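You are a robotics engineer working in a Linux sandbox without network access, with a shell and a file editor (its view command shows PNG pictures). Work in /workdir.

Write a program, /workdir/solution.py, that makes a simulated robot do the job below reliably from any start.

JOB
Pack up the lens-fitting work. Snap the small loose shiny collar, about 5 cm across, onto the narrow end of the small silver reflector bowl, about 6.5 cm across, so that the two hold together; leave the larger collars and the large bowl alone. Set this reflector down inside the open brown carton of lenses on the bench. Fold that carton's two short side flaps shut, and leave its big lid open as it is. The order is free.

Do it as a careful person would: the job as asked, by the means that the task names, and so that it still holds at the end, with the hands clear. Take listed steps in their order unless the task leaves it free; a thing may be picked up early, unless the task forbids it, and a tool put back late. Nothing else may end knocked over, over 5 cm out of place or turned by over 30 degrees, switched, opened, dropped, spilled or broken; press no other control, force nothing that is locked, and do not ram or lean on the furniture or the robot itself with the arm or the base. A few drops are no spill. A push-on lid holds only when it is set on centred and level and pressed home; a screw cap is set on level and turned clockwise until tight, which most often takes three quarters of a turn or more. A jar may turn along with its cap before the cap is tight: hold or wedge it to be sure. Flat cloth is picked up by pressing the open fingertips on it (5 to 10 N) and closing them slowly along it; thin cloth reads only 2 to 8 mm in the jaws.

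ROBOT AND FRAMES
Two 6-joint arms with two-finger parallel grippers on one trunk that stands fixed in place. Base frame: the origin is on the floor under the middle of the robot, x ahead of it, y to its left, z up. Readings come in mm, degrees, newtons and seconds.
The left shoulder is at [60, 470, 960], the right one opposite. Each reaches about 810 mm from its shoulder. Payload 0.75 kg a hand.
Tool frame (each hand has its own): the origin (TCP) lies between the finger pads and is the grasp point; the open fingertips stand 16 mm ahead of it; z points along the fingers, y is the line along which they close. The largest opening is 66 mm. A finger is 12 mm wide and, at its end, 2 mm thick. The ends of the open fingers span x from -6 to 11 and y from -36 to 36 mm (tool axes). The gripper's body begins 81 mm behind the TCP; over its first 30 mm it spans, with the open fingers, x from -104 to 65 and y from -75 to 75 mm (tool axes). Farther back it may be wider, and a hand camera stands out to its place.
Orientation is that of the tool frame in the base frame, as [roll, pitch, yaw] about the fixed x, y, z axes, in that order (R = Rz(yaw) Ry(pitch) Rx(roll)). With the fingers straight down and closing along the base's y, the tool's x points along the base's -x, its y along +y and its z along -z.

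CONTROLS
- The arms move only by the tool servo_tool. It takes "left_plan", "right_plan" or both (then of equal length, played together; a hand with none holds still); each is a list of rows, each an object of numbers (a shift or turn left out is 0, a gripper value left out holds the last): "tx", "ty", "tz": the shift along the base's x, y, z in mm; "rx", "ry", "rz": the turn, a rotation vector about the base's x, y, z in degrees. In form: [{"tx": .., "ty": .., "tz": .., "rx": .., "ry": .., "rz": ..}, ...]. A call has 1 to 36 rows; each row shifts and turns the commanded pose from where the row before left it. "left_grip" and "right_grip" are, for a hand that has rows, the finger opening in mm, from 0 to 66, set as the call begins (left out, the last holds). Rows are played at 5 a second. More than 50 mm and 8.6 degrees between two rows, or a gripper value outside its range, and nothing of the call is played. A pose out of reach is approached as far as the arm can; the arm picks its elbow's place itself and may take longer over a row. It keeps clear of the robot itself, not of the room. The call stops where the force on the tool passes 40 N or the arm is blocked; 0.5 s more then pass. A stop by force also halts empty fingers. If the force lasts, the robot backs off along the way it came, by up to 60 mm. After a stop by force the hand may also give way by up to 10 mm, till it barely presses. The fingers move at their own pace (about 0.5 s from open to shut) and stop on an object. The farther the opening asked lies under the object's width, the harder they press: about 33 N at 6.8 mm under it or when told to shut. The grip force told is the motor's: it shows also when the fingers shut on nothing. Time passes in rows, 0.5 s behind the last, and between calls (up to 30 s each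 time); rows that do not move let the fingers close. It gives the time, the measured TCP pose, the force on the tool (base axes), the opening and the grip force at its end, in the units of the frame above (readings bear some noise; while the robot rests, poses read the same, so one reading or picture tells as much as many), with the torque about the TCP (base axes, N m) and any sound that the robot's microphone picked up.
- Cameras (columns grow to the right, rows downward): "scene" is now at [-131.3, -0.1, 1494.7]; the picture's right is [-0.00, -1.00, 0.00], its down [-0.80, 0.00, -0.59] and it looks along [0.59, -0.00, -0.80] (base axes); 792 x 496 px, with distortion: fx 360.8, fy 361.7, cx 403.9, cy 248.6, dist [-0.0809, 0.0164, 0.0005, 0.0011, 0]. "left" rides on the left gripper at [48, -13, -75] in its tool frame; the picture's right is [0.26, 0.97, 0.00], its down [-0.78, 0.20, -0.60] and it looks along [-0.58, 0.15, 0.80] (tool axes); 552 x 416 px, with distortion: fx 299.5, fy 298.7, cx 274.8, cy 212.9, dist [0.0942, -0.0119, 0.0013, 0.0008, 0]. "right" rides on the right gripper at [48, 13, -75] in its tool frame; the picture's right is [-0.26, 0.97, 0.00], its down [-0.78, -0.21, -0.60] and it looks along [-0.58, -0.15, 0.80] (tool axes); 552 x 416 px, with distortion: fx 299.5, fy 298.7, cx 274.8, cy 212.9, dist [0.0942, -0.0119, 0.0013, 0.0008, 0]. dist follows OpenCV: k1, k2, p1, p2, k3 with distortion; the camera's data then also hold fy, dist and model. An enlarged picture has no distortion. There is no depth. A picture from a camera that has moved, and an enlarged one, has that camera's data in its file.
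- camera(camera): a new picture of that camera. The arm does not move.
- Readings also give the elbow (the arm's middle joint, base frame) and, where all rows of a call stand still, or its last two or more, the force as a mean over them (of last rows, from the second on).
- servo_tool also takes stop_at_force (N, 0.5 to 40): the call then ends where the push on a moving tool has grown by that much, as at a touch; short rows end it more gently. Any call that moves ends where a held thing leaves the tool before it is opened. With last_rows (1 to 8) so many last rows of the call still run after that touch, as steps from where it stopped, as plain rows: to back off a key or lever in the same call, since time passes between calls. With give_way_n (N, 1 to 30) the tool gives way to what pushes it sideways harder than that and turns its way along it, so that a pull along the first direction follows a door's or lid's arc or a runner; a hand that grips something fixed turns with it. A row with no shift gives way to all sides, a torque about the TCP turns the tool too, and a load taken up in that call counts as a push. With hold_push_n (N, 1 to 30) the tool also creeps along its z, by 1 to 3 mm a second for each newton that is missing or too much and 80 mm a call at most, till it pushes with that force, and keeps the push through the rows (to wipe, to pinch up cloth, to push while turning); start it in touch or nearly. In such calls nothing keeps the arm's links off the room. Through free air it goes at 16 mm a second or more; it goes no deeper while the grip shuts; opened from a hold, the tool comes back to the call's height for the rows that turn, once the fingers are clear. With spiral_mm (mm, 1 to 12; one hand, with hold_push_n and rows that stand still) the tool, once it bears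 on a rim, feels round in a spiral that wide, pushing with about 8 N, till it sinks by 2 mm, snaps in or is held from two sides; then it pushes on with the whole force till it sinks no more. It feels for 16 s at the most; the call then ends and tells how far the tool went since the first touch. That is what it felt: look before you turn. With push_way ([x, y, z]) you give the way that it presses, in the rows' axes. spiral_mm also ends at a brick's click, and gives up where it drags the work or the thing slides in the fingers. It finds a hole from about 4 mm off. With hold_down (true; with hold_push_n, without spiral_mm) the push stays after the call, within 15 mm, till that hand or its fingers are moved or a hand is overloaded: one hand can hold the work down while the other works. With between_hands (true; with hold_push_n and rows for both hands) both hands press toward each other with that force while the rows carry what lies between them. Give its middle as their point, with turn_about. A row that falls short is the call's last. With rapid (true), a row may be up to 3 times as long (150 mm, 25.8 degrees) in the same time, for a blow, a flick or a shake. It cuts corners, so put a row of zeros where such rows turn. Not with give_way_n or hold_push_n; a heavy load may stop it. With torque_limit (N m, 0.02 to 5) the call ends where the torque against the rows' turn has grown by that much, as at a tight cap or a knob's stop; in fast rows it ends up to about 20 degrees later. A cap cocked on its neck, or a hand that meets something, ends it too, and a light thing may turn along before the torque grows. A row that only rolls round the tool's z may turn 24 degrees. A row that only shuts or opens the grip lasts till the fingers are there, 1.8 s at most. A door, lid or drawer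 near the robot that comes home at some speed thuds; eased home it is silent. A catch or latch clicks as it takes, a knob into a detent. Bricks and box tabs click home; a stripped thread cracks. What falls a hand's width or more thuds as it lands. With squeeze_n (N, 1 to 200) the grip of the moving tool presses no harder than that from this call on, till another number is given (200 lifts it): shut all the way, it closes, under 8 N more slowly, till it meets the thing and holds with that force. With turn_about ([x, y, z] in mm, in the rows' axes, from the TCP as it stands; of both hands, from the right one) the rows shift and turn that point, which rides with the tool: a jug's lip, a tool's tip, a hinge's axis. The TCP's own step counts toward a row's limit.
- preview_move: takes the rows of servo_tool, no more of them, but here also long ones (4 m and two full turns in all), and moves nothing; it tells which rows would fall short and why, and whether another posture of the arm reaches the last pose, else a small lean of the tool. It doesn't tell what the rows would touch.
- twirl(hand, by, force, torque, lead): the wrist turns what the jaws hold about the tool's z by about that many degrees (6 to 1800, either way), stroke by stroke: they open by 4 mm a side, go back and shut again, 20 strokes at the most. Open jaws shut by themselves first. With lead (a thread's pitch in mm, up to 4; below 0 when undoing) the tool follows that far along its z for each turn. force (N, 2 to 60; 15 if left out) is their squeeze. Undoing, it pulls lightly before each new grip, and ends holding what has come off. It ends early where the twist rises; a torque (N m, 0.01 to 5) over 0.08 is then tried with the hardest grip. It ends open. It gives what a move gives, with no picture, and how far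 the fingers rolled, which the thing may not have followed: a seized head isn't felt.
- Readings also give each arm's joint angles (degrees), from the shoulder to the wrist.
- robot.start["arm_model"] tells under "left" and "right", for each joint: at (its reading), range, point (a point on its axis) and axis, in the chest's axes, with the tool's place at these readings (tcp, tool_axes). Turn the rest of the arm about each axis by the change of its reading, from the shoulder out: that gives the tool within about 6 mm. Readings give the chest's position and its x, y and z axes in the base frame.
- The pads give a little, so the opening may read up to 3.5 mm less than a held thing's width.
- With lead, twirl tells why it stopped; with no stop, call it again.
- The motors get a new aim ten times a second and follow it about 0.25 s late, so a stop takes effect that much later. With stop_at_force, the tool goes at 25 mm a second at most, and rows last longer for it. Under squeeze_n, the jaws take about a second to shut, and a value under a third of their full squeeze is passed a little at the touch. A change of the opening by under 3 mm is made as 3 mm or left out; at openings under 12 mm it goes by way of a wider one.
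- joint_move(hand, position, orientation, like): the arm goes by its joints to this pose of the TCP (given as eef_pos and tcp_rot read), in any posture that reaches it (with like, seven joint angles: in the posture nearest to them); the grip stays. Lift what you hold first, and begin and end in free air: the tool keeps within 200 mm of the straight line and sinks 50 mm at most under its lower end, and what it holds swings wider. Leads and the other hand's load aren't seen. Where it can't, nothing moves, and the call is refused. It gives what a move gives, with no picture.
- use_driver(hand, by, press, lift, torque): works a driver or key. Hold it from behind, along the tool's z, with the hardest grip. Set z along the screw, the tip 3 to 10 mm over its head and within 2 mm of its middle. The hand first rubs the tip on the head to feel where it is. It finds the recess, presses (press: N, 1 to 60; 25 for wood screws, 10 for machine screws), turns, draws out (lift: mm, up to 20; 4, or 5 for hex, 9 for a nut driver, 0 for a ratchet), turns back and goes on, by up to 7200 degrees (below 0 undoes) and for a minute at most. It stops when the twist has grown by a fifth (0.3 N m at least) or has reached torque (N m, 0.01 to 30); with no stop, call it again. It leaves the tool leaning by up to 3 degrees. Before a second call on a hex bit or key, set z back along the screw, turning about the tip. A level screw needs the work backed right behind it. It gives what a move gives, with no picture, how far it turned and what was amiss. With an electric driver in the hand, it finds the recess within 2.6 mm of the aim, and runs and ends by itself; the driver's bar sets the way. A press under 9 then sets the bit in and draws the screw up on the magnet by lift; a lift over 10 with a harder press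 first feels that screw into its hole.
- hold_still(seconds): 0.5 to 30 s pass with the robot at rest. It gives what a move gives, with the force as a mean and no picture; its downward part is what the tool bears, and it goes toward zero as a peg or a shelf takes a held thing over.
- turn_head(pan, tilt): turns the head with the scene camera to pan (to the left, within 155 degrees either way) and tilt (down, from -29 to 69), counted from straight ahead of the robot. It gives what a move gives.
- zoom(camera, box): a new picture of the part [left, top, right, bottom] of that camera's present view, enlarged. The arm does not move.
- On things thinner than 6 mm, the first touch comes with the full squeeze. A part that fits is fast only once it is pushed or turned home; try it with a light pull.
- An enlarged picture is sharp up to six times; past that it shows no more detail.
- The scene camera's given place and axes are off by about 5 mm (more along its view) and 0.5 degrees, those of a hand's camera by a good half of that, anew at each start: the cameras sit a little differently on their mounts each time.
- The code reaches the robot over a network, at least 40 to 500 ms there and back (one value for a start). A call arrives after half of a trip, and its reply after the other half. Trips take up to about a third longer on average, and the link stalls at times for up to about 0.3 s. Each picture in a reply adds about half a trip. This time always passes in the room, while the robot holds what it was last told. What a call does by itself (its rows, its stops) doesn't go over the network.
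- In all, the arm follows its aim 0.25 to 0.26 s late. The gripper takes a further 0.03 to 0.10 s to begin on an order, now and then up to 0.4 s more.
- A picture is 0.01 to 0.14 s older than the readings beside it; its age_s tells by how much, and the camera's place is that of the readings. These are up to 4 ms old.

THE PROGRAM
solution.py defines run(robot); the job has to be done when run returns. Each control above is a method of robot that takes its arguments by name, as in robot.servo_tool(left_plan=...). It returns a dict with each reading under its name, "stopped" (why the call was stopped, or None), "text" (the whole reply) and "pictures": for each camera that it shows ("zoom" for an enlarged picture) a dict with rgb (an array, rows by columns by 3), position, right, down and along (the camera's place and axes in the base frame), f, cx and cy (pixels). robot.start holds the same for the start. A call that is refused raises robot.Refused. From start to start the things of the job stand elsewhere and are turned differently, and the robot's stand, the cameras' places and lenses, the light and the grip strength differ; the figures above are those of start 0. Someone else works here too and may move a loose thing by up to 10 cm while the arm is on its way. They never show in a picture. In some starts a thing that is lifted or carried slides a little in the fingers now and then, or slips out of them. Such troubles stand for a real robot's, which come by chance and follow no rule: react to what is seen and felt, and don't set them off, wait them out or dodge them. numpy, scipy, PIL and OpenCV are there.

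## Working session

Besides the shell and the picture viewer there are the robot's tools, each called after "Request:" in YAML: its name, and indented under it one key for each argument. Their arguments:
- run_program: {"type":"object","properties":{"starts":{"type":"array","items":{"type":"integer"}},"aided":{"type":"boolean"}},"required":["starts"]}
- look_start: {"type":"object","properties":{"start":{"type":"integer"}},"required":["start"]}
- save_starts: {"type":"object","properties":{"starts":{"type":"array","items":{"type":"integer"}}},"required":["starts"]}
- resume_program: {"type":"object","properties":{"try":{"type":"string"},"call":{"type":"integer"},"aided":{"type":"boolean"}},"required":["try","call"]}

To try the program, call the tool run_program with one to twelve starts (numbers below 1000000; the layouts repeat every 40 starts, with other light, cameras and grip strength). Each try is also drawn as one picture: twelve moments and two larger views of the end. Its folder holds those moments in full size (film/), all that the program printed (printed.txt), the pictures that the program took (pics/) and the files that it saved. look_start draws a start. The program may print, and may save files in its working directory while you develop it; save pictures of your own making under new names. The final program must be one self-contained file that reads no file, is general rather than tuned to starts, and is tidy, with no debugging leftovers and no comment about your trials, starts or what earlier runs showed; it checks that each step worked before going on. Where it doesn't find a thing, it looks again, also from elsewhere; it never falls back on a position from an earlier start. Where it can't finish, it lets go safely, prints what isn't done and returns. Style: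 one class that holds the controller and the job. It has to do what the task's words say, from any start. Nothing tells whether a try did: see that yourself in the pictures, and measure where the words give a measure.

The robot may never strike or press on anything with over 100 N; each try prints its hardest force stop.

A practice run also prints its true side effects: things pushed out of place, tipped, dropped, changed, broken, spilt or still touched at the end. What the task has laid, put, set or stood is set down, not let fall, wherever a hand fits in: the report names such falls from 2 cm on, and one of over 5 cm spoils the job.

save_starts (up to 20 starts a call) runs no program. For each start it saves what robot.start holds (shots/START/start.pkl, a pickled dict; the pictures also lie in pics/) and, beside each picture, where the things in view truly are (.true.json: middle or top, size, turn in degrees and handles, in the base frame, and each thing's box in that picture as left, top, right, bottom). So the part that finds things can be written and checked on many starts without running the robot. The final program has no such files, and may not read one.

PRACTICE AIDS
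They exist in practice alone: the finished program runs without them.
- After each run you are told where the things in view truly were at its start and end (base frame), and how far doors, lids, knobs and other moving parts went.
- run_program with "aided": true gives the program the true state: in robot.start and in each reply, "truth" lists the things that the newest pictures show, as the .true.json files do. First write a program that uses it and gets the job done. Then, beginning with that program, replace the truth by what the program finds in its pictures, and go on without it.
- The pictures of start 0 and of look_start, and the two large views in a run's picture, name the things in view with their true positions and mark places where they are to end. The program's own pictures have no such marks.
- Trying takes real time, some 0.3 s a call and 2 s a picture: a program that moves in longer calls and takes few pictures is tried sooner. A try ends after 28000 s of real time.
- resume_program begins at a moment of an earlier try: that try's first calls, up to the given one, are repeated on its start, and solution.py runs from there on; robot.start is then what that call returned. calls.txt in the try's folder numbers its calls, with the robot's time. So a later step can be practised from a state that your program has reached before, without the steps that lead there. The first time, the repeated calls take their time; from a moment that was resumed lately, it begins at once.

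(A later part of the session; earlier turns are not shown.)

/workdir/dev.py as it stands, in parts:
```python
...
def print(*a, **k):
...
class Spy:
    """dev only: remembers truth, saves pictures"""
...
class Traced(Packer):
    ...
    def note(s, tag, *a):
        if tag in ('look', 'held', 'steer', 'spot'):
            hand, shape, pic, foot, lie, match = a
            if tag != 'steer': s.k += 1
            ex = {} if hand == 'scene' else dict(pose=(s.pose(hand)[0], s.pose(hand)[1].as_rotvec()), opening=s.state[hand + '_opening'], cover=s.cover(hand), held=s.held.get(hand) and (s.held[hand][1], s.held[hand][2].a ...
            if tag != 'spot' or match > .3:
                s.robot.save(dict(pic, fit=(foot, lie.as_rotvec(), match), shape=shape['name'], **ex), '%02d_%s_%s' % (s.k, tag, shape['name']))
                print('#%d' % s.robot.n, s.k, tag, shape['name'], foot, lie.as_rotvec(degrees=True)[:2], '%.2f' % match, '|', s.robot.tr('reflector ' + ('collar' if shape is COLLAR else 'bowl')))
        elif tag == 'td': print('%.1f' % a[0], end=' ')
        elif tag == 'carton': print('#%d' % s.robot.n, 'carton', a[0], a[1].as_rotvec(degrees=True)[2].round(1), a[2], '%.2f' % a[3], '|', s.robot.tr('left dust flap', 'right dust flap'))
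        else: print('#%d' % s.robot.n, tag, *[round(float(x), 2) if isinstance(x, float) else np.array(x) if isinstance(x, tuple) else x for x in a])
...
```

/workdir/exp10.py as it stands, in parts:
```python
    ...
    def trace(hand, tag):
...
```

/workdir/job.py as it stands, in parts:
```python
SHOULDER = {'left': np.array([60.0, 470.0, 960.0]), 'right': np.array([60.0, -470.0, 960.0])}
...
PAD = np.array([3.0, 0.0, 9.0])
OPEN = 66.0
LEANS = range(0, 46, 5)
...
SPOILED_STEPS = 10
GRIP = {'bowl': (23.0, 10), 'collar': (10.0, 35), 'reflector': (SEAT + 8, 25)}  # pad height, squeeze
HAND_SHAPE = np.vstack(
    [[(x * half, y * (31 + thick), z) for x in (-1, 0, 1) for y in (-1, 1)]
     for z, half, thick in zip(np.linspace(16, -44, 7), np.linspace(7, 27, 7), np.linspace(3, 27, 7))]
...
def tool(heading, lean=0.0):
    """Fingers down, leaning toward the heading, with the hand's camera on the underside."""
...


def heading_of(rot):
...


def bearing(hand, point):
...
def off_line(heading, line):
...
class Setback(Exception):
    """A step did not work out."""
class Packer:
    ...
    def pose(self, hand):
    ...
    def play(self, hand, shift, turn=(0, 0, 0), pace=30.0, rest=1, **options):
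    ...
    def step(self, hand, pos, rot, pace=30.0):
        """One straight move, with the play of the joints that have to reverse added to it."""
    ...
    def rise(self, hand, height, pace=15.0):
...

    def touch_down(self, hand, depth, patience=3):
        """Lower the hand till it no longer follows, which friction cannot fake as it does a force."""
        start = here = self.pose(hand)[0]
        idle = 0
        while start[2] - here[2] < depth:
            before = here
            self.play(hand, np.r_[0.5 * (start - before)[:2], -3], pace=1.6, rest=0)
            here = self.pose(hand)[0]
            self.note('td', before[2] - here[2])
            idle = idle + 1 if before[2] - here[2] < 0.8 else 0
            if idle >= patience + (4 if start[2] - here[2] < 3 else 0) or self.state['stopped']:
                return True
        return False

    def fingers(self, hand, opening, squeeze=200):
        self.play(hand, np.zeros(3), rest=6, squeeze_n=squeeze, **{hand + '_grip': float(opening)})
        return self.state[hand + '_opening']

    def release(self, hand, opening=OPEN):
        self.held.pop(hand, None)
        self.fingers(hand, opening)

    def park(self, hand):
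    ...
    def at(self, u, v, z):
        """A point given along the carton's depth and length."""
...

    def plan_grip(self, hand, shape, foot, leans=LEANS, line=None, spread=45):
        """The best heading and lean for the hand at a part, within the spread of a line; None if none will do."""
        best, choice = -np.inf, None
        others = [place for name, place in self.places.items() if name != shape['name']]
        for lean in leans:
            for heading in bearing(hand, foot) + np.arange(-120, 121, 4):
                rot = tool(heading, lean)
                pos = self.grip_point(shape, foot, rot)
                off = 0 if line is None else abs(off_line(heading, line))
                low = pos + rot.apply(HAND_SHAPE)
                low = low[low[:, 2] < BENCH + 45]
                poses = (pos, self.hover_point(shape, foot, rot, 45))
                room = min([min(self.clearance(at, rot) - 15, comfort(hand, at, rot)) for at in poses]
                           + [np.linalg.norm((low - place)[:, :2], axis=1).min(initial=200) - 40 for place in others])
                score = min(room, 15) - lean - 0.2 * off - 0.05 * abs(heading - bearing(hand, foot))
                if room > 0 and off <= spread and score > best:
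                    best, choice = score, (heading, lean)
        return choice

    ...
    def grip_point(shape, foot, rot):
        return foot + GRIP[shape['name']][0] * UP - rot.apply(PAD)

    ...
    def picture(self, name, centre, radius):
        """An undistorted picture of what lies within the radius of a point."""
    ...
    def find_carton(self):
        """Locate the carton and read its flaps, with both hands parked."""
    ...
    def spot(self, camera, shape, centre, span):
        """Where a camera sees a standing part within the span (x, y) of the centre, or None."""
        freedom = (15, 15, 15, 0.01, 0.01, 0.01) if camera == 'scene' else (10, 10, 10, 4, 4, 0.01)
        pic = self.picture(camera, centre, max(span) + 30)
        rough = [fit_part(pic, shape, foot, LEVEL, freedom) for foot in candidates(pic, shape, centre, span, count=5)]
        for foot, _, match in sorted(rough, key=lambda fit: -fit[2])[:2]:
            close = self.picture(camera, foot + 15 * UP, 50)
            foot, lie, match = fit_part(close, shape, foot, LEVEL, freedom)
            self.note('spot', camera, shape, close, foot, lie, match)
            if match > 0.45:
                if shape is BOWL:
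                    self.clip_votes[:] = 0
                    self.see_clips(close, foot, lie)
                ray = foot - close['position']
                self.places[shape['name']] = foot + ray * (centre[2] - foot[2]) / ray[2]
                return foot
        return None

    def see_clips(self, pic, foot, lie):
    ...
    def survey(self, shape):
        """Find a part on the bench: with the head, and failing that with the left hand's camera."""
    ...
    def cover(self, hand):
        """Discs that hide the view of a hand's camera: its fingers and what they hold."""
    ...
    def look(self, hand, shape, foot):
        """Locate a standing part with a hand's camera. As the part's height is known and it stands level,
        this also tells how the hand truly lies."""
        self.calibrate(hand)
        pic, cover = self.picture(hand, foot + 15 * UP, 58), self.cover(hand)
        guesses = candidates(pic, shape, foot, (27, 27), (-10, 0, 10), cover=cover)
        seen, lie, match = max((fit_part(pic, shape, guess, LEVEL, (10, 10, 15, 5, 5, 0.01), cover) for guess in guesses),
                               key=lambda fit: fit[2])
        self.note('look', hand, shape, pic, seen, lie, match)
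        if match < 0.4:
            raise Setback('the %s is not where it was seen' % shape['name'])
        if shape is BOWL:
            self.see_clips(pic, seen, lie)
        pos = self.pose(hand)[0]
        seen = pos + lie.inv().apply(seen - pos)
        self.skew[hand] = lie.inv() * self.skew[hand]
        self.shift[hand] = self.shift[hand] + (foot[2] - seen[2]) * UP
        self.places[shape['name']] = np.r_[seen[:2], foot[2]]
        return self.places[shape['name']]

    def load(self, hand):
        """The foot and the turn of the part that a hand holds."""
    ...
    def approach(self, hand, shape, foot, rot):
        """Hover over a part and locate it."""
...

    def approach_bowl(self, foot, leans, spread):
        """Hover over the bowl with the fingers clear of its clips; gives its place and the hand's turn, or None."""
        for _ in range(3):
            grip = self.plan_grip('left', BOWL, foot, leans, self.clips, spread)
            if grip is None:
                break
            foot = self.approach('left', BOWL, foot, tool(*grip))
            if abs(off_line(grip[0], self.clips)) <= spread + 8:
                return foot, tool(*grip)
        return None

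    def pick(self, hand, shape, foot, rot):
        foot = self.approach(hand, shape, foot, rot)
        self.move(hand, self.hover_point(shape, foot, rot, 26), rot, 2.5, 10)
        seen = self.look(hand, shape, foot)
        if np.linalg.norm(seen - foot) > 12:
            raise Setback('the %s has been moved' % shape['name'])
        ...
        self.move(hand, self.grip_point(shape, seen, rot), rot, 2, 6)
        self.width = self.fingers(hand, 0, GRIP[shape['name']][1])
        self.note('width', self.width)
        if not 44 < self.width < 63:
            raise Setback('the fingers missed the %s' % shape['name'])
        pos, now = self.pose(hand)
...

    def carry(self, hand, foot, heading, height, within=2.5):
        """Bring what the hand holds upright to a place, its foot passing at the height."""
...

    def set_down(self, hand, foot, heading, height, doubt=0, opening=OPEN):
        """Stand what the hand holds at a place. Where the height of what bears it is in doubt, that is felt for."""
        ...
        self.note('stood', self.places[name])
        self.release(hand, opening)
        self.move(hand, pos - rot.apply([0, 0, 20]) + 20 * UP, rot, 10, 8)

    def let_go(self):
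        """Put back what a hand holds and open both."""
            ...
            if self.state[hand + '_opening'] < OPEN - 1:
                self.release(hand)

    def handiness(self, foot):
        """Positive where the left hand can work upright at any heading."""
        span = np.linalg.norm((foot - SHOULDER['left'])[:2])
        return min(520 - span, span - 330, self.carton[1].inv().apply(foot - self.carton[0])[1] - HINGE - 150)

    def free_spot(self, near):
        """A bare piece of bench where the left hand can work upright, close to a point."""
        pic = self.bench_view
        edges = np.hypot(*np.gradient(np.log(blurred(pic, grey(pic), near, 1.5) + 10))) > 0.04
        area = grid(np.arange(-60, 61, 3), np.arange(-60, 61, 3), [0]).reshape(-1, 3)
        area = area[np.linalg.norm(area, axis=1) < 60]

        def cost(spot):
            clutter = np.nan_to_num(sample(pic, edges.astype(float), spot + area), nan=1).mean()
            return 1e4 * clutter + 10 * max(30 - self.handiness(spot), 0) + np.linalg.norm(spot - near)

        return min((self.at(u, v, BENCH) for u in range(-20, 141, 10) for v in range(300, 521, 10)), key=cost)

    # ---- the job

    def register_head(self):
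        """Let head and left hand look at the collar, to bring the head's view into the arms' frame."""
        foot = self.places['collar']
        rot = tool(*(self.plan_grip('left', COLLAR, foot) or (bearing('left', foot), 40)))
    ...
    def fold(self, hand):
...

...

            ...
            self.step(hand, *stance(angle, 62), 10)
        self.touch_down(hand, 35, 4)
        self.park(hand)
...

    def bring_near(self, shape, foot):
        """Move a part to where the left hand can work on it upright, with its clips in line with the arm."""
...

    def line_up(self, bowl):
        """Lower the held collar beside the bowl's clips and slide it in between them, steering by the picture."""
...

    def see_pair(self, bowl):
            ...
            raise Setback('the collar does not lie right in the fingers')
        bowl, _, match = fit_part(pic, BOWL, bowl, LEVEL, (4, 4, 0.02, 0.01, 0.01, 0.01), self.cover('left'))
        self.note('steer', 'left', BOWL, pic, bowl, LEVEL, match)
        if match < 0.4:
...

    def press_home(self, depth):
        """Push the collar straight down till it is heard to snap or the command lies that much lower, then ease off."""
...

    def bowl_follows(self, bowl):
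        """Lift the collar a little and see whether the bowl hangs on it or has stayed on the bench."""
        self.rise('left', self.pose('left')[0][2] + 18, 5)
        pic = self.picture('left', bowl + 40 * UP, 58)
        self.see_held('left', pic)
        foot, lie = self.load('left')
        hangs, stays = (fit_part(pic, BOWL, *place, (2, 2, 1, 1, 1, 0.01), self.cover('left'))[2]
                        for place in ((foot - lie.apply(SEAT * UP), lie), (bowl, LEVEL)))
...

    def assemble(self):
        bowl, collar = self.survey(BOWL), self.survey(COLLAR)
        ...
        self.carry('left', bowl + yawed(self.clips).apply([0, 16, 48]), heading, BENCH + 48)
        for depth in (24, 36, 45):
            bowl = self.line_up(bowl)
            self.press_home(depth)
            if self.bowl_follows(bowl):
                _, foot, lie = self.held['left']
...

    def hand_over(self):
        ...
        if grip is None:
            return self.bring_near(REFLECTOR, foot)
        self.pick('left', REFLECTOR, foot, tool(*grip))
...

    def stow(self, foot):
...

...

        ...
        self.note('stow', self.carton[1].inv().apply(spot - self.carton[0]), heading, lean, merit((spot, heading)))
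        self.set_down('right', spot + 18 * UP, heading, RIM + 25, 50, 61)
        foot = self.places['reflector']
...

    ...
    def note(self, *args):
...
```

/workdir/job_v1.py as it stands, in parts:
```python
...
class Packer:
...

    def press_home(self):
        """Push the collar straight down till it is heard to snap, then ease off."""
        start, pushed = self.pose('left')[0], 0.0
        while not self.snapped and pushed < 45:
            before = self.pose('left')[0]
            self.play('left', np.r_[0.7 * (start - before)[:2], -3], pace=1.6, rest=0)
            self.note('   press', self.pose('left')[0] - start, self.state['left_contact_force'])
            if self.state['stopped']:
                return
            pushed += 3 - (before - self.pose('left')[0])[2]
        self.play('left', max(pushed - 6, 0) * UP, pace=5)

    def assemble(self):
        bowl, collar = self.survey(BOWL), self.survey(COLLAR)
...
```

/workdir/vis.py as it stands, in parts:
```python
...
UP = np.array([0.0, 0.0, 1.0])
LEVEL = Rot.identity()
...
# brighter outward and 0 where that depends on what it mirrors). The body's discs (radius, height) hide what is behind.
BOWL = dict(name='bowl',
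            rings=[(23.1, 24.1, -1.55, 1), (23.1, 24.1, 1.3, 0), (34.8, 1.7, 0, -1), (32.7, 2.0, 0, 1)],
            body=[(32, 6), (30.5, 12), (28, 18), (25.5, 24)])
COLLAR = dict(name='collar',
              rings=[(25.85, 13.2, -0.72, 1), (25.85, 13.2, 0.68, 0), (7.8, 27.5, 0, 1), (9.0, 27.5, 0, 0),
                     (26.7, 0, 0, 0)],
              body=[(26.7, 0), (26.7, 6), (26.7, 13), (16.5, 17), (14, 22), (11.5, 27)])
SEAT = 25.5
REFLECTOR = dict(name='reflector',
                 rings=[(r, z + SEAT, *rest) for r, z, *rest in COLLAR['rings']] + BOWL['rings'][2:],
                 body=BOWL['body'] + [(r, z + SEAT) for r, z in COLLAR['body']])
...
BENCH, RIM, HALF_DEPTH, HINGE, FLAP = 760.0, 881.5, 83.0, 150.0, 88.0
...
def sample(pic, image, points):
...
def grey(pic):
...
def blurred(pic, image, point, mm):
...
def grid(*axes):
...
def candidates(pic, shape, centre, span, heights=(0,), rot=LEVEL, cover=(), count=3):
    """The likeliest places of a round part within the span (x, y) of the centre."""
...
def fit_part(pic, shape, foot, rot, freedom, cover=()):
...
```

```bash
cd /workdir; cat > slips.py <<'E'
# per bowl pick: finger opening over the calls till release or slip
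import pickle,sys,re,numpy as np
from scipy.spatial.transform import Rotation as Rot
for run in sys.argv[1:]:
    T=pickle.load(open('runs/%s/trace.pkl'%run,'rb'));on=False
    for n,kw,r,txt,goal in T:
        if kw.get('left_grip')==0 and kw.get('squeeze_n')==10:
            on=True;R=Rot.from_euler('xyz',r['left_tcp_rot'],degrees=True);print('\n',run[4:],n,'z %.1f lean %.0f f %.1f:'%(r['left_eef_pos'][2],np.degrees(np.arccos(-R.apply([0,0,1])[2])),r['left_finger_force']),end=' ')
        elif 'left_grip' in kw: on=False
        if on:
            print(r['left_opening'],end=' ')
            if 'left the tool' in txt:
                pl=kw['left_plan'];print('SLIP',re.search(r'row \d+',txt).group(),'of',len(pl),{k:round(v,1) for k,v in pl[0].items()},end='')
E
python3 slips.py 021_start27 021_start2 021_start12 021_start6 020_start33
```

```text
 start27 90 z 789.6 lean 2 f 7.8: 57.5 57.5 57.5 57.5 57.5 57.5 57.5 57.5 57.5 57.5 57.5 57.5 57.5 
 start27 132 z 790.4 lean 3 f 8.1: 56.6 56.6 56.6 56.6 56.6 56.6 56.6 56.6 
 start27 169 z 794.7 lean 2 f 7.9: 53.2 53.2 27.4 SLIP row 5 of 5 {'tx': 3.1, 'ty': 22.8, 'tz': 0.3, 'rx': 0.1, 'ry': 0.1, 'rz': 2.6}
 start27 197 z 791.3 lean 3 f 8.4: 56.6 56.1 56.1 56.1 56.1 56.1 56.1 56.1 
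 start27 233 z 792.0 lean 5 f 8.0: 56.1 56.1 56.1 56.1 56.1 56.1 56.1 56.1 56.1 56.1 
 start27 269 z 789.8 lean 3 f 8.1: 57.5 57.5 57.5 57.5 57.5 57.5 57.5 57.5 57.5 57.5 57.5 57.5 
 start27 309 z 792.4 lean 5 f 7.5: 55.4 55.4 55.4 55.4 55.4 55.4 55.4 55.4 55.4 55.4 55.4 
 start27 350 z 796.5 lean 2 f 8.1: 51.8 51.8 51.8 51.8 51.8 51.8 51.7 
 start27 383 z 791.5 lean 4 f 8.1: 56.4 56.1 56.1 56.1 56.1 56.1 56.1 56.1 56.1 56.1 56.1 
 start27 422 z 791.7 lean 2 f 8.3: 55.9 38.1 SLIP row 7 of 7 {'tx': 1.6, 'ty': -0.3, 'tz': 7.1, 'rx': -0.1, 'ry': -0.5, 'rz': 0.0}
 start27 450 z 794.1 lean 3 f 8.1: 53.8 53.6 53.6 53.6 53.6 53.6 53.6 53.5 
 start27 488 z 792.5 lean 2 f 7.8: 55.4 55.4 55.4 40.2 SLIP row 5 of 5 {'tx': 3.4, 'ty': 25.9, 'tz': -1.1, 'rx': 0.2, 'ry': 0.2, 'rz': 2.7}
 start27 517 z 792.1 lean 3 f 8.2: 55.4 55.4 37.9 SLIP row 5 of 5 {'tx': -5.6, 'ty': -21.5, 'tz': -3.5, 'rx': 0.1, 'ry': 0.7, 'rz': -1.6}
 start27 545 z 794.9 lean 2 f 7.8: 53.9 53.9 53.9 23.8 SLIP row 3 of 3 {'tx': 8.4, 'ty': -4.5, 'tz': -7.9, 'rx': 0.1, 'ry': 0.6, 'rz': -0.1}
 start2 78 z 792.4 lean 13 f 9.2: 57.0 57.0 30.5 SLIP row 8 of 11 {'tx': -6.5, 'ty': 10.1, 'tz': 0.3, 'rx': 0.3, 'ry': 0.2, 'rz': -6.4}
 start2 120 z 790.3 lean 3 f 9.0: 55.9 55.9 55.9 55.9 55.9 55.9 55.9 55.9 55.9 55.9 
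 start12 75 z 792.6 lean 16 f 9.0: 56.2 56.2 56.2 56.2 56.2 56.2 56.2 56.2 56.2 55.9 
 start6 76 z 790.1 lean 41 f 8.6: 56.1 56.1 56.1 55.8 55.8 55.8 55.8 55.8 55.8 55.8 55.8 55.8 55.8 56.1 
 start33 83 z 792.3 lean 10 f 8.2: 55.4 55.4 55.4 55.4 55.4 31.3 SLIP row 1 of 2 {'tx': -1.3, 'ty': -0.0, 'tz': -9.3, 'rx': 0.5, 'ry': 1.0, 'rz': 0.1}
```

```bash
cd /workdir; cat > slid.py <<'E'
# how the held part lies in the tool frame over a hold
import pickle,sys,glob,numpy as np
from scipy.spatial.transform import Rotation as Rot
np.set_printoptions(precision=1,suppress=True,linewidth=200)
for run in sys.argv[1:]:
    fs=sorted(glob.glob('runs/%s/*_held_*.pkl'%run),key=lambda f:int(f.split('/')[-1].split('_')[0]));last=None;out=[]
    for f in fs:
        p=pickle.load(open(f,'rb'));F,R,m=p['fit'];pos,rv=p['pose'];T=Rot.from_rotvec(rv)
        d=T.inv().apply(F-pos)-p['held'][0];a=np.degrees(np.arccos(np.clip((T.inv()*Rot.from_rotvec(R)).apply([0,0,1])@Rot.from_rotvec(p['held'][1]).apply([0,0,1]),-1,1)))
        k=int(f.split('/')[-1].split('_')[0])
        if last==k-1 and (np.linalg.norm(d)>1 or a>2): out.append('%d%s %s %.0fdeg'%(k,p['shape'][0],d,a))
        last=k
    print(run,len(fs),'; '.join(out))
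E
python3 slid.py 021_start27 021_start2 021_start12 021_start6 020_start33
```

```text
021_start27 22 
021_start2 52 
021_start12 72 28c [ 0.4 -0.2 -0. ] 3deg
021_start6 17 10b [-1.   0.1 -0.3] 3deg
020_start33 12 
```

```bash
cd /workdir; cat > ed.py <<'E'
# tiny editing helpers for job.py / vis.py
class Ed:
    def __init__(s,f): s.f=f; s.t=open(f).read()
    def rep(s,a,b,n=1):
        assert s.t.count(a)==n,(a,s.t.count(a)); s.t=s.t.replace(a,b)
    def between(s,a,b,new):
        i=s.t.index(a);j=s.t.index(b,i) if b else len(s.t); s.t=s.t[:i]+new+s.t[j:]
    def save(s): open(s.f,'w').write(s.t)
E
python3 - <<'E'
from ed import Ed
e=Ed('job.py')
e.between("    def touch_down(self","    def fingers",'''    def sink(self, hand, start):
        """Send the hand 3 mm lower, along the vertical through the start; gives the part that it did not follow."""
        before = self.pose(hand)[0]
        shift = np.r_[0.6 * (start - before)[:2], -3]
        self.play(hand, shift, pace=1.6, rest=0)
        return before + shift - self.pose(hand)[0]

    def touch_down(self, hand, depth, patience=4):
        """Lower the hand till it no longer follows, which friction cannot fake as it does a force, and ease off."""
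        start, lags, sunk = self.pose(hand)[0], [], 0.0
        while sunk < depth:
            lags.append(self.sink(hand, start))
            self.note('td', 3 + lags[-1][2])
            if self.state['stopped']:
                return True
            sunk = (start - self.pose(hand)[0])[2]
            count = patience if sunk > 4 else patience + 3
            if len(lags) >= count and np.mean(lags[-count:], 0)[2] < -2.2:
                self.play(hand, -np.sum(lags, 0), pace=5)
                return True
        return False

''')
e.rep("self.touch_down(hand, 35, 4)","self.touch_down(hand, 35, 5)")
e.between("    def press_home(self","    def bowl_follows",'''    def press_home(self):
        """Push the collar straight down till it is heard to snap, or as hard as the arm will, and ease off."""
        start, rot = self.pose('left')
        self.step('left', start - 2 * UP, rot, 2)
        lag = np.zeros(3)
        while 'snap' not in str(self.state.get('heard')) and lag[2] > -50:
            lag += self.sink('left', start)
            self.note('   press', self.pose('left')[0] - start, self.state['left_contact_force'])
            if self.state['stopped']:
                return
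        self.play('left', -lag, pace=5)

''')
e.rep('''        for depth in (24, 36, 45):
            bowl = self.line_up(bowl)
            self.press_home(depth)
''','''        for _ in range(3):
            bowl = self.line_up(bowl)
            self.press_home()
''')
e.between("        bowl, _, match = fit_part(pic, BOWL, bowl, LEVEL, (4, 4","        self.note('steer'",'''        freedom, cover = (4, 4, 0.02, 0.01, 0.01, 0.01), self.cover('left')
        fits = [fit_part(pic, BOWL, bowl, LEVEL, freedom, cover)]
        if fits[0][2] < 0.6:
            fits += [fit_part(pic, BOWL, guess, LEVEL, freedom, cover)
                     for guess in candidates(pic, BOWL, bowl, (18, 18), cover=cover)]
        bowl, _, match = max(fits, key=lambda fit: fit[2])
''')
e.rep('''        if match < 0.4:
            raise Setback('the bowl has been moved')''','''        if match < 0.5:
            raise Setback('the bowl has been moved')''')
e.between("        hangs, stays = (fit_part","    def assemble",'''        match = fit_part(pic, BOWL, foot - lie.apply(SEAT * UP), lie, (2, 2, 1, 1, 1, 0.01), self.cover('left'))[2]
        self.note('pull', match)
        return match > 0.5

''')
e.rep("""    def bowl_follows(self, bowl):
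        \"\"\"Lift the collar a little and see whether the bowl hangs on it or has stayed on the bench.\"\"\"
        self.rise('left', self.pose('left')[0][2] + 18, 5)
        pic = self.picture('left', bowl + 40 * UP, 58)
""","""    def bowl_follows(self):
        \"\"\"Lift the collar a little and see whether the bowl hangs on it.\"\"\"
        self.rise('left', self.pose('left')[0][2] + 18, 5)
        pic = self.picture('left', self.load('left')[0], 58)
""")
e.rep("self.bowl_follows(bowl)","self.bowl_follows()")
e.save()
E
cat > exp11.py <<'E'

def run(robot):
    robot = Spy(robot); P = Traced(robot)
    P.park('left'); P.park('right'); P.find_carton()
    P.spot('scene', COLLAR, P.at(60, 360, BENCH), (220, 220)); P.register_head(); P.find_carton()
    A, B = np.array([585, 300., BENCH]), np.array([575, 385., BENCH])
    for cycle in range(4):
        for name, height, squeeze, turn in (('cone10', 23, 10, 0), ('cone25', 23, 25, 0), ('high15', 27.5, 15, 0), ('low10', 19, 10, 0)):
            GRIP['bowl'] = (height, squeeze); k = -1
            try:
                P.let_go(); P.park('left'); foot = P.survey(BOWL)
                rot = tool(*P.plan_grip('left', BOWL, foot, LEANS, P.clips + turn, 15))
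                P.pick('left', BOWL, foot, rot); k = 0
                off = off_line(heading_of(rot), P.clips)
                for k in range(1, 7):
                    P.carry('left', (A, B)[k % 2] + 20 * UP, -15 + off + (10, -10)[k % 2], 0, 6)
                P.set_down('left', A, -15 + off, 0)
                print('head', name, 'held', P.width)
            except Setback as s:
                print('head', name, 'LOST at', k, P.width, s)
    pickle.dump(robot.trace, open('trace.pkl', 'wb'))
E
cat vis.py job.py dev.py exp11.py > solution.py
```

```text
(no output)
```

Request:
run_program:
  starts: [27]
  aided: true

```text
start 27: the program ran to its end; ended at 767 s after 440 calls; force stops 0; side effects: none; picture: runs/022_start27/film.png
truly, at the start (base frame, mm): reflector bowl middle [604.0, 317.0, 776.0], turned 47.0 degrees; lens carton top [512.0, -118.0, 764.0], turned -90.0 degrees; right dust flap middle [478.0, -305.0, 870.0], turned to 196.1 degrees (shut 0.0, open 190.0); left dust flap middle [545.0, 71.0, 869.0], turned to 193.4 degrees (shut 0.0, open 190.0); lens carton lid middle [380.0, -94.0, 819.0], turned to 232.2 degrees (shut 0.0, open 190.0); tuck flap middle [313.0, -83.0, 754.0], turned to 38.0 degrees (shut 0.0, open 100.0); lens carton middle [512.0, -118.0, 820.0], turned -100.0 degrees; tissue paper middle [484.0, -100.0, 786.0], its own corners [[460.0, -70.0, 779.0], [457.0, -125.0, 792.0], [507.0, -127.0, 796.0], [510.0, -72.0, 780.0]], 100% lying open; tissue paper middle [520.0, -160.0, 793.0], its own corners [[477.0, -144.0, 793.0], [494.0, -198.0, 792.0], [562.0, -176.0, 791.0], [545.0, -122.0, 793.0]], 100% lying open; tissue paper middle [520.0, -210.0, 790.0], its own corners [[475.0, -186.0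, 798.0], [481.0, -232.0, 770.0], [565.0, -235.0, 785.0], [559.0, -179.0, 788.0]], 92% lying open; tissue paper middle [523.0, -216.0, 794.0], its own corners [[487.0, -186.0, 799.0], [480.0, -237.0, 788.0], [559.0, -242.0, 778.0], [566.0, -196.0, 800.0]], 94% lying open; tissue paper middle [537.0, -75.0, 786.0], its own corners [[494.0, -37.0, 784.0], [488.0, -97.0, 800.0], [581.0, -113.0, 790.0], [588.0, -49.0, 785.0]], 96% lying open; tissue paper middle [544.0, -76.0, 790.0], its own corners [[539.0, -25.0, 788.0], [492.0, -73.0, 790.0], [550.0, -125.0, 793.0], [596.0, -80.0, 785.0]], 99% lying open; lens middle [561.0, -151.0, 790.0], turned -21.0 degrees; lens middle [561.0, -154.0, 787.0], turned -67.0 degrees; tissue paper middle [538.0, -70.0, 782.0], its own corners [[482.0, -57.0, 778.0], [513.0, -116.0, 799.0], [595.0, -85.0, 784.0], [564.0, -21.0, 774.0]], 99% lying open
truly, at the end (base frame, mm): reflector bowl middle [583.0, 296.0, 776.0], turned -18.0 degrees; right dust flap middle [478.0, -305.0, 870.0], turned to 196.1 degrees (shut 0.0, open 190.0); left dust flap middle [545.0, 71.0, 869.0], turned to 193.4 degrees (shut 0.0, open 190.0); tissue paper middle [560.0, 206.0, 762.0], its own corners [[551.0, 203.0, 764.0], [556.0, 197.0, 760.0], [569.0, 208.0, 760.0], [563.0, 215.0, 760.0]], 100% lying open; reflector collar middle [510.0, 210.0, 774.0], turned -90.0 degrees; large reflector collar middle [762.0, 433.0, 780.0], turned -28.0 degrees; large reflector collar middle [618.0, 552.0, 780.0], turned -22.0 degrees; large reflector collar middle [788.0, 522.0, 780.0], turned -42.0 degrees; lens middle [588.0, -9.0, 765.0], turned -77.0 degrees; lens middle [585.0, -10.0, 768.0], turned -52.0 degrees; right direction switch middle [554.0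, -468.0, 1143.0], slid to -0.0 (shut 0.0, open 10.0); electric screwdriver middle [576.0, -455.0, 1085.0], turned -60.0 degrees; large reflector bowl middle [682.0, 628.0, 782.0], turned -42.0 degrees; right torque collar middle [575.0, -455.0, 971.0], turned to 60.0 degrees (shut 0.0, open 200.0); tissue paper middle [538.0, -70.0, 782.0], its own corners [[482.0, -57.0, 778.0], [513.0, -116.0, 799.0], [595.0, -85.0, 784.0], [564.0, -21.0, 774.0]], 99% lying open; tissue paper middle [544.0, -76.0, 790.0], its own corners [[539.0, -25.0, 788.0], [492.0, -73.0, 790.0], [550.0, -125.0, 793.0], [596.0, -80.0, 785.0]], 99% lying open
truly, parts that move: right dust flap turns from 0 (shut) to 190 (open) degrees: 196.1 at the start, 196.1 to 196.1 on the way, 196.1 at the end; left dust flap turns from 0 (shut) to 190 (open) degrees: 193.4 at the start, 193.4 to 193.4 on the way, 193.4 at the end; lens carton lid turns from 0 (shut) to 190 (open) degrees: 232.2 at the start, 232.2 to 232.2 on the way, 232.2 at the end; tuck flap turns from 0 (shut) to 100 (open) degrees: 38 at the start, 38 to 38 on the way, 38 at the end; right direction switch slides from 0 (shut) to 10 (open) mm: -0 at the start, -0 to -0 on the way, -0 at the end; right torque collar turns from 0 (shut) to 200 (open) degrees: 60 at the start, 60 to 60 on the way, 60 at the end; right driver bit turns from 0 (shut) to 360 (open) degrees: -0 at the start, -0 to -0 on the way, -0 at the end
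  #47 STOP stopped in row 4 (left hand): the held thing left the tool; the commanded pose is now the 
head cone10 LOST at 6 55.2 the bowl slipped out of the left hand
  #67 STOP stopped in row 5 (left hand): the held thing left the tool; the commanded pose is now the 
head cone25 LOST at -1 53.8 the bowl slipped out of the left hand
  #89 STOP stopped in row 5 (left hand): the held thing left the tool; the commanded pose is now the 
head high15 LOST at -1 50.0 the bowl slipped out of the left hand
  #114 STOP stopped in row 6 (left hand): the held thing left the tool; the commanded pose is now the 
head low10 LOST at 3 58.0 the bowl slipped out of the left hand
  #141 STOP stopped in row 5 (left hand): the held thing left the tool; the commanded pose is now the 
head cone10 LOST at 5 55.4 the bowl slipped out of the left hand
head cone25 LOST at -1 0.0 the fingers missed the bowl
  #187 STOP stopped in row 5 (left hand): the held thing left the tool; the commanded pose is now the 
head high15 LOST at -1 51.1 the bowl slipped out of the left hand
  #215 STOP stopped in row 5 (left hand): the held thing left the tool; the commanded pose is now the 
head low10 LOST at 3 57.7 the bowl slipped out of the left hand
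  #237 STOP stopped in row 1 (left hand): the held thing left the tool; the commanded pose is now the 
head cone10 LOST at 1 51.7 the bowl slipped out of the left hand
  #259 STOP stopped in row 4 (left hand): the held thing left the tool; the commanded pose is now the 
head cone25 LOST at -1 48.4 the bowl slipped out of the left hand
  #282 STOP stopped in row 1 (left hand): the held thing left the tool; the commanded pose is now the 
head high15 LOST at -1 28.8 the fingers missed the bowl
head low10 held 57.8
  #348 STOP stopped in row 5 (left hand): the held thing left the tool; the commanded pose is now the 
head cone10 LOST at 5 55.9 the bowl slipped out of the left hand
head cone25 held 54.9
  #404 STOP stopped in row 6 (left hand): the held thing left the tool; the commanded pose is now the 
head high15 LOST at -1 16.8 the fingers missed the bowl
head low10 held 58.2
```

```bash
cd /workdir
sed -i "s/(('cone10', 23, 10, 0), ('cone25', 23, 25, 0), ('high15', 27.5, 15, 0), ('low10', 19, 10, 0))/(('low4', 19, 4, 0), ('clip15', 27, 15, 90), ('lower6', 15, 6, 0), ('cone3', 22, 3, 0))/; s/P.clips + turn, 15))/P.clips + turn, 3 if turn else 15))/" exp11.py; sed -i "s/44 < self.width < 63/44 < self.width < 65/" job.py; cat vis.py job.py dev.py exp11.py > solution.py; grep -n "low4" exp11.py | cut -c1-160
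```

```text
8:        for name, height, squeeze, turn in (('low4', 19, 4, 0), ('clip15', 27, 15, 90), ('lower6', 15, 6, 0), ('cone3', 22, 3, 0)):
```

Request:
run_program:
  starts: [27]
  aided: true

```text
start 27: the program ran to its end; ended at 929 s after 551 calls; force stops 0; side effects: none; picture: runs/023_start27/film.png
truly, at the start (base frame, mm): reflector bowl middle [604.0, 317.0, 776.0], turned 47.0 degrees; lens carton top [512.0, -118.0, 764.0], turned -90.0 degrees; right dust flap middle [478.0, -305.0, 870.0], turned to 196.1 degrees (shut 0.0, open 190.0); left dust flap middle [545.0, 71.0, 869.0], turned to 193.4 degrees (shut 0.0, open 190.0); lens carton lid middle [380.0, -94.0, 819.0], turned to 232.2 degrees (shut 0.0, open 190.0); tuck flap middle [313.0, -83.0, 754.0], turned to 38.0 degrees (shut 0.0, open 100.0); lens carton middle [512.0, -118.0, 820.0], turned -100.0 degrees; tissue paper middle [484.0, -100.0, 786.0], its own corners [[460.0, -70.0, 779.0], [457.0, -125.0, 792.0], [507.0, -127.0, 796.0], [510.0, -72.0, 780.0]], 100% lying open; tissue paper middle [520.0, -160.0, 793.0], its own corners [[477.0, -144.0, 793.0], [494.0, -198.0, 792.0], [562.0, -176.0, 791.0], [545.0, -122.0, 793.0]], 100% lying open; tissue paper middle [520.0, -210.0, 790.0], its own corners [[475.0, -186.0, 798.0], [481.0, -232.0, 770.0], [565.0, -235.0, 785.0], [559.0, -179.0, 788.0]], 92% lying open; tissue paper middle [523.0, -216.0, 794.0], its own corners [[487.0, -186.0, 799.0], [480.0, -237.0, 788.0], [559.0, -242.0, 778.0], [566.0, -196.0, 800.0]], 94% lying open; tissue paper middle [537.0, -75.0, 786.0], its own corners [[494.0, -37.0, 784.0], [488.0, -97.0, 800.0], [581.0, -113.0, 790.0], [588.0, -49.0, 785.0]],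 96% lying open; tissue paper middle [544.0, -76.0, 790.0], its own corners [[539.0, -25.0, 788.0], [492.0, -73.0, 790.0], [550.0, -125.0, 793.0], [596.0, -80.0, 785.0]], 99% lying open; lens middle [561.0, -151.0, 790.0], turned -21.0 degrees; lens middle [561.0, -154.0, 787.0], turned -67.0 degrees; tissue paper middle [538.0, -70.0, 782.0], its own corners [[482.0, -57.0, 778.0], [513.0, -116.0, 799.0], [595.0, -85.0, 784.0], [564.0, -21.0, 774.0]], 99% lying open
truly, at the end (base frame, mm): reflector bowl middle [584.0, 297.0, 776.0], turned 162.0 degrees; right dust flap middle [478.0, -305.0, 870.0], turned to 196.1 degrees (shut 0.0, open 190.0); left dust flap middle [545.0, 71.0, 869.0], turned to 193.4 degrees (shut 0.0, open 190.0); tissue paper middle [560.0, 206.0, 762.0], its own corners [[551.0, 203.0, 764.0], [556.0, 197.0, 760.0], [569.0, 208.0, 760.0], [563.0, 215.0, 760.0]], 100% lying open; reflector collar middle [510.0, 210.0, 774.0], turned -90.0 degrees; large reflector collar middle [762.0, 433.0, 780.0], turned -28.0 degrees; large reflector collar middle [618.0, 552.0, 780.0], turned -22.0 degrees; large reflector collar middle [788.0, 522.0, 780.0], turned -42.0 degrees; lens middle [588.0, -9.0, 765.0], turned -77.0 degrees; lens middle [585.0, -10.0, 768.0], turned -52.0 degrees; right direction switch middle [554.0, -468.0, 1143.0], slid to -0.0 (shut 0.0, open 10.0); electric screwdriver middle [576.0, -455.0, 1085.0], turned -60.0 degrees; large reflector bowl middle [682.0, 628.0, 782.0], turned -42.0 degrees; right torque collar middle [575.0, -455.0, 971.0], turned to 60.0 degrees (shut 0.0, open 200.0); tissue paper middle [538.0, -70.0, 782.0], its own corners [[482.0, -57.0, 778.0], [513.0, -116.0, 799.0], [595.0, -85.0, 784.0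], [564.0, -21.0, 774.0]], 99% lying open; tissue paper middle [544.0, -76.0, 790.0], its own corners [[539.0, -25.0, 788.0], [492.0, -73.0, 790.0], [550.0, -125.0, 793.0], [596.0, -80.0, 785.0]], 99% lying open
truly, parts that move: right dust flap turns from 0 (shut) to 190 (open) degrees: 196.1 at the start, 196.1 to 196.1 on the way, 196.1 at the end; left dust flap turns from 0 (shut) to 190 (open) degrees: 193.4 at the start, 193.4 to 193.4 on the way, 193.4 at the end; lens carton lid turns from 0 (shut) to 190 (open) degrees: 232.2 at the start, 232.2 to 232.2 on the way, 232.2 at the end; tuck flap turns from 0 (shut) to 100 (open) degrees: 38 at the start, 38 to 38 on the way, 38 at the end; right direction switch slides from 0 (shut) to 10 (open) mm: -0 at the start, -0 to -0 on the way, -0 at the end; right torque collar turns from 0 (shut) to 200 (open) degrees: 60 at the start, 60 to 60 on the way, 60 at the end; right driver bit turns from 0 (shut) to 360 (open) degrees: -0 at the start, -0 to -0 on the way, -0 at the end
  #42 STOP stopped in row 6 (left hand): the held thing left the tool; the commanded pose is now the 
head low4 LOST at 2 58.9 the bowl slipped out of the left hand
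head clip15 held 56.8
head lower6 held 62.0
  #142 STOP stopped in row 4 (left hand): the held thing left the tool; the commanded pose is now the 
head cone3 LOST at -1 47.9 the bowl slipped out of the left hand
  #166 STOP stopped in row 5 (left hand): the held thing left the tool; the commanded pose is now the 
head low4 LOST at 3 59.9 the bowl slipped out of the left hand
head clip15 held 56.8
head lower6 held 61.5
  #285 STOP stopped in row 5 (left hand): the held thing left the tool; the commanded pose is now the 
head cone3 LOST at 6 56.3 the bowl slipped out of the left hand
  #310 STOP stopped in row 6 (left hand): the held thing left the tool; the commanded pose is now the 
head low4 LOST at 2 58.0 the bowl slipped out of the left hand
head clip15 held 56.8
head lower6 held 62.7
  #407 STOP stopped in row 5 (left hand): the held thing left the tool; the commanded pose is now the 
head cone3 LOST at 2 58.0 the bowl slipped out of the left hand
head low4 held 58.2
head clip15 held 56.8
  #509 STOP stopped in row 6 (left hand): the held thing left the tool; the commanded pose is now the 
head lower6 LOST at 2 60.8 the bowl slipped out of the left hand
head cone3 held 55.7
```

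```bash
cd /workdir; python3 - <<'E'
from ed import Ed
e=Ed('job.py')
e.rep("""GRIP = {'bowl': (23.0, 10), 'collar': (10.0, 35), 'reflector': (SEAT + 8, 25)}  # pad height, squeeze
""","")
e.rep("return foot + GRIP[shape['name']][0] * UP - rot.apply(PAD)","return foot + shape['pad'] * UP - rot.apply(PAD)")
e.rep("self.fingers(hand, 0, GRIP[shape['name']][1])","self.fingers(hand, 0, shape['squeeze'])")
e.rep("""        if shape is BOWL:
            self.see_clips(pic, seen, lie)""","""        if shape['name'] == 'bowl':
            self.see_clips(pic, seen, lie)""")
e.between("    def approach_bowl(self","    def pick",'''    def approach_bowl(self, shape, leans, turn, spread):
        """Hover over the bowl, headed at that turn from its clips; gives the hand's orientation, or None."""
        for _ in range(3):
            grip = self.plan_grip('left', shape, self.places['bowl'], leans, self.clips + turn, spread)
            if grip is None:
                break
            self.approach('left', shape, self.places['bowl'], tool(*grip))
            if abs(off_line(grip[0], self.clips + turn)) <= spread + 5:
                return tool(*grip)
        return None

''')
e.rep("""    def release(self, hand, opening=OPEN):
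        self.held.pop(hand, None)
        self.fingers(hand, opening)""","""    def release(self, hand):
        self.held.pop(hand, None)
        self.fingers(hand, OPEN)""")
e.rep("height, doubt=0, opening=OPEN):","height, doubt=0):")
e.rep("self.release(hand, opening)","self.release(hand)")
e.rep("heading, RIM + 25, 50, 61)","heading, RIM + 25, 50)")
e.rep("y * (31 + thick)","y * (OPEN / 2 + thick)")
e.between("    def handiness(self","    # ---- the job",'''    def handiness(self, foot):
        """Positive where the left hand can work upright."""
        span = np.linalg.norm((foot - SHOULDER['left'])[:2])
        return min(540 - span, span - 320, self.carton[1].inv().apply(foot - self.carton[0])[1] - HINGE - 125)

    def free_spot(self, near):
        """A bare piece of bench close to a point, where the left hand can work upright."""
        pic = self.bench_view
        edges = np.hypot(*np.gradient(np.log(blurred(pic, grey(pic), near, 1.5) + 10))) > 0.04
        area = grid(np.arange(-60, 61, 3), np.arange(-60, 61, 3), [0]).reshape(-1, 3)
        area = area[np.linalg.norm(area, axis=1) < 60]

        def cost(spot):
            clutter = np.nan_to_num(sample(pic, edges.astype(float), spot + area), nan=1).mean()
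            return 1e4 * clutter + 5 * max(60 - self.handiness(spot), 0) + np.linalg.norm(spot - near)

        spots = self.at(0, 0, BENCH) + grid(np.arange(0, 161, 10), np.arange(280, 561, 10), [0]).reshape(-1, 3)
        spots = [spot for spot in spots if self.handiness(spot) > 12]
        if not spots:
            raise Setback('there is no room to work within reach')
        return min(spots, key=cost)

''')
e.between("    def bring_near(self","    def line_up",'''    def bring_near(self, shape):
        """Move a part to where the left hand can work on it upright, with its clips in line with the arm."""
        name = shape['name']
        spot = self.free_spot(self.places[name])
        rot = self.approach_bowl(BOWL_BY_CLIPS, range(0, 31, 5), 90, 5) if shape is BOWL else None
        if rot is None:
            grip = self.plan_grip('left', shape, self.places[name], line=self.clips if shape is REFLECTOR else None, spread=90)
            if grip is None:
                raise Setback('the %s is out of reach' % name)
            rot = tool(*grip)
        else:
            shape = BOWL_BY_CLIPS
        self.note('bring', shape['pad'], heading_of(rot), spot)
        path = np.linspace(self.places[name], spot, 20)
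        self.pick('left', shape, path[0], rot)
        turn = off_line(bearing('left', spot), self.clips) if shape is REFLECTOR else 0
        free = all(np.linalg.norm(path - place, axis=1).min() > 85 for place in self.places.values())
        self.set_down('left', spot, heading_of(rot) + turn, BENCH + (20 if free else 45))
        self.clips += turn

''')
e.save()
v=Ed('vis.py')
v.rep("BOWL = dict(name='bowl',","BOWL = dict(name='bowl', pad=16.0, squeeze=7,")
v.rep("COLLAR = dict(name='collar',","BOWL_BY_CLIPS = dict(BOWL, pad=27.0, squeeze=15)\nCOLLAR = dict(name='collar', pad=10.0, squeeze=35,")
v.rep("REFLECTOR = dict(name='reflector',","REFLECTOR = dict(name='reflector', pad=SEAT + 8, squeeze=25,")
v.save()
E
grep -n "def assemble" -A22 job.py
```

```text
587:    def assemble(self):
588-        bowl, collar = self.survey(BOWL), self.survey(COLLAR)
589-        if self.plan_grip('left', COLLAR, collar, [0]) is None:
590-            return self.bring_near(COLLAR, collar)
591-        over = self.handiness(bowl) > 0 and self.approach_bowl(bowl, [0], 15)
592-        if not over:
593-            return self.bring_near(BOWL, bowl)
594-        bowl, heading = over[0], heading_of(over[1])
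595-        reach = self.plan_grip('left', COLLAR, collar, [0], heading, 90)
596-        self.note('assemble', heading, reach)
597-        at_bowl = self.skew['left'], self.shift['left']
598-        self.pick('left', COLLAR, collar, tool(*reach))
599-        self.skew['left'], self.shift['left'] = at_bowl
600-        self.carry('left', bowl + yawed(self.clips).apply([0, 16, 48]), heading, BENCH + 48)
601-        for _ in range(3):
602-            bowl = self.line_up(bowl)
603-            self.press_home()
604-            if self.bowl_follows():
605-                _, foot, lie = self.held['left']
606-                self.held['left'] = REFLECTOR, foot - lie.apply(SEAT * UP), lie
607-                self.snapped, self.places, self.origin = True, {}, (bowl, heading)
608-                return self.set_down('left', bowl, heading, 0)
609-        raise Setback('the collar did not snap on')
```

```bash
cd /workdir; python3 - <<'E'
from ed import Ed
e=Ed('job.py')
e.between("    def approach_bowl(self","    def pick",'''    def approach_bowl(self, shape, leans, turn, spread):
        """Hover over the bowl, headed at that turn from its clips; gives the hand's heading and lean, or None."""
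        for _ in range(3):
            grip = self.plan_grip('left', shape, self.places['bowl'], leans, self.clips + turn, spread)
            if grip is None:
                break
            self.approach('left', shape, self.places['bowl'], tool(*grip))
            if abs(off_line(grip[0], self.clips + turn)) <= spread + 5:
                return grip
        return None

''')
e.between("    def bring_near(self","    def line_up",'''    def bring_near(self, shape):
        """Move a part to where the left hand can work on it upright, with its clips in line with the arm.
        The bowl's sloping wall gives a poor hold, so it is taken by its clips where the hand can get at them."""
        name = shape['name']
        spot = self.free_spot(self.places[name])
        grip = self.approach_bowl(BOWL_BY_CLIPS, range(0, 31, 5), 90, 5) if shape is BOWL else None
        if grip:
            shape = BOWL_BY_CLIPS
        else:
            grip = self.plan_grip('left', shape, self.places[name], line=self.clips if shape is REFLECTOR else None)
        if grip is None:
            raise Setback('the %s is out of reach' % name)
        path = np.linspace(self.places[name], spot, 20)
        self.pick('left', shape, path[0], tool(*grip))
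        line = grip[0] + bearing('left', spot) - self.clips
        heading = (self.plan_grip('left', shape, spot, [grip[1]], line) or grip)[0]
        self.note('bring', shape['pad'], grip, heading, spot)
        free = all(np.linalg.norm(path - place, axis=1).min() > 85 for place in self.places.values())
        self.set_down('left', spot, heading, BENCH + (20 if free else 45))
        self.clips += heading - grip[0]

''')
e.between("    def assemble(self","        self.note('assemble'",'''    def assemble(self):
        bowl, collar = self.survey(BOWL), self.survey(COLLAR)
        if self.plan_grip('left', COLLAR, collar, [0]) is None:
            return self.bring_near(COLLAR)
        grip = self.approach_bowl(BOWL, [0], 0, 15) if self.handiness(bowl) > 0 else None
        if grip is None:
            return self.bring_near(BOWL)
        bowl, heading = self.places['bowl'], grip[0]
        reach = self.plan_grip('left', COLLAR, collar, [0], heading) or (bearing('left', collar), 0)
''')
e.rep("self.bring_near(REFLECTOR, foot)","self.bring_near(REFLECTOR)")
e.rep("line=None, spread=45):","line=None, spread=90):")
e.save()
E
sed -i "s/('collar' if shape is COLLAR else 'bowl')/('collar' if shape is COLLAR else 'bowl')/" dev.py
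cat > sm.py <<'E'
# short summary of runs: sm.py 024*
import sys,glob,re
for d in sorted(sum((glob.glob('runs/'+a) for a in sys.argv[1:]),[])):
    print('==',d[5:]);L=open(d+'/log.txt').read().split('\n');out=[];errs=0;press=[]
    for l in L:
        if '   err' in l: errs+=1;last=l[l.index('['):]
        elif '   press' in l: press.append(l[l.index('['):])
        elif ' pull ' in l: out.append('steers %d last %s; press n=%d %s pull %s'%(errs,last,len(press),press[-1] if press else '',l.split()[-1]));errs=0;press=[]
        elif re.search('Setback|Not done|STOP',l): out.append(l.strip()[:70])
        elif re.search(r' (bring|plan|stow|assemble|width) ',l): out.append(re.sub(r'\s+',' ',l)[:80])
        elif 'stood' in l: out.append(re.sub(r'\s+',' ',l)[-110:])
    lows=[m.group(1)+':'+m.group(2) for l in L for m in [re.search(r'(\d+ (?:look|held|steer|spot) \w+) .*\] (0\.\d\d) \|',l)] if m and float(m.group(2))<.55]
    print('\n'.join(out));print('low:',lows[:12]);print('carton:',[re.search(r'\{.*\} \d\.\d\d',l).group() for l in L if ' carton ' in l and '{' in l][-4:])
E
cat vis.py job.py dev.py > solution.py; python3 -c "import ast;ast.parse(open('solution.py').read())"
```

```text
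(no output)
```

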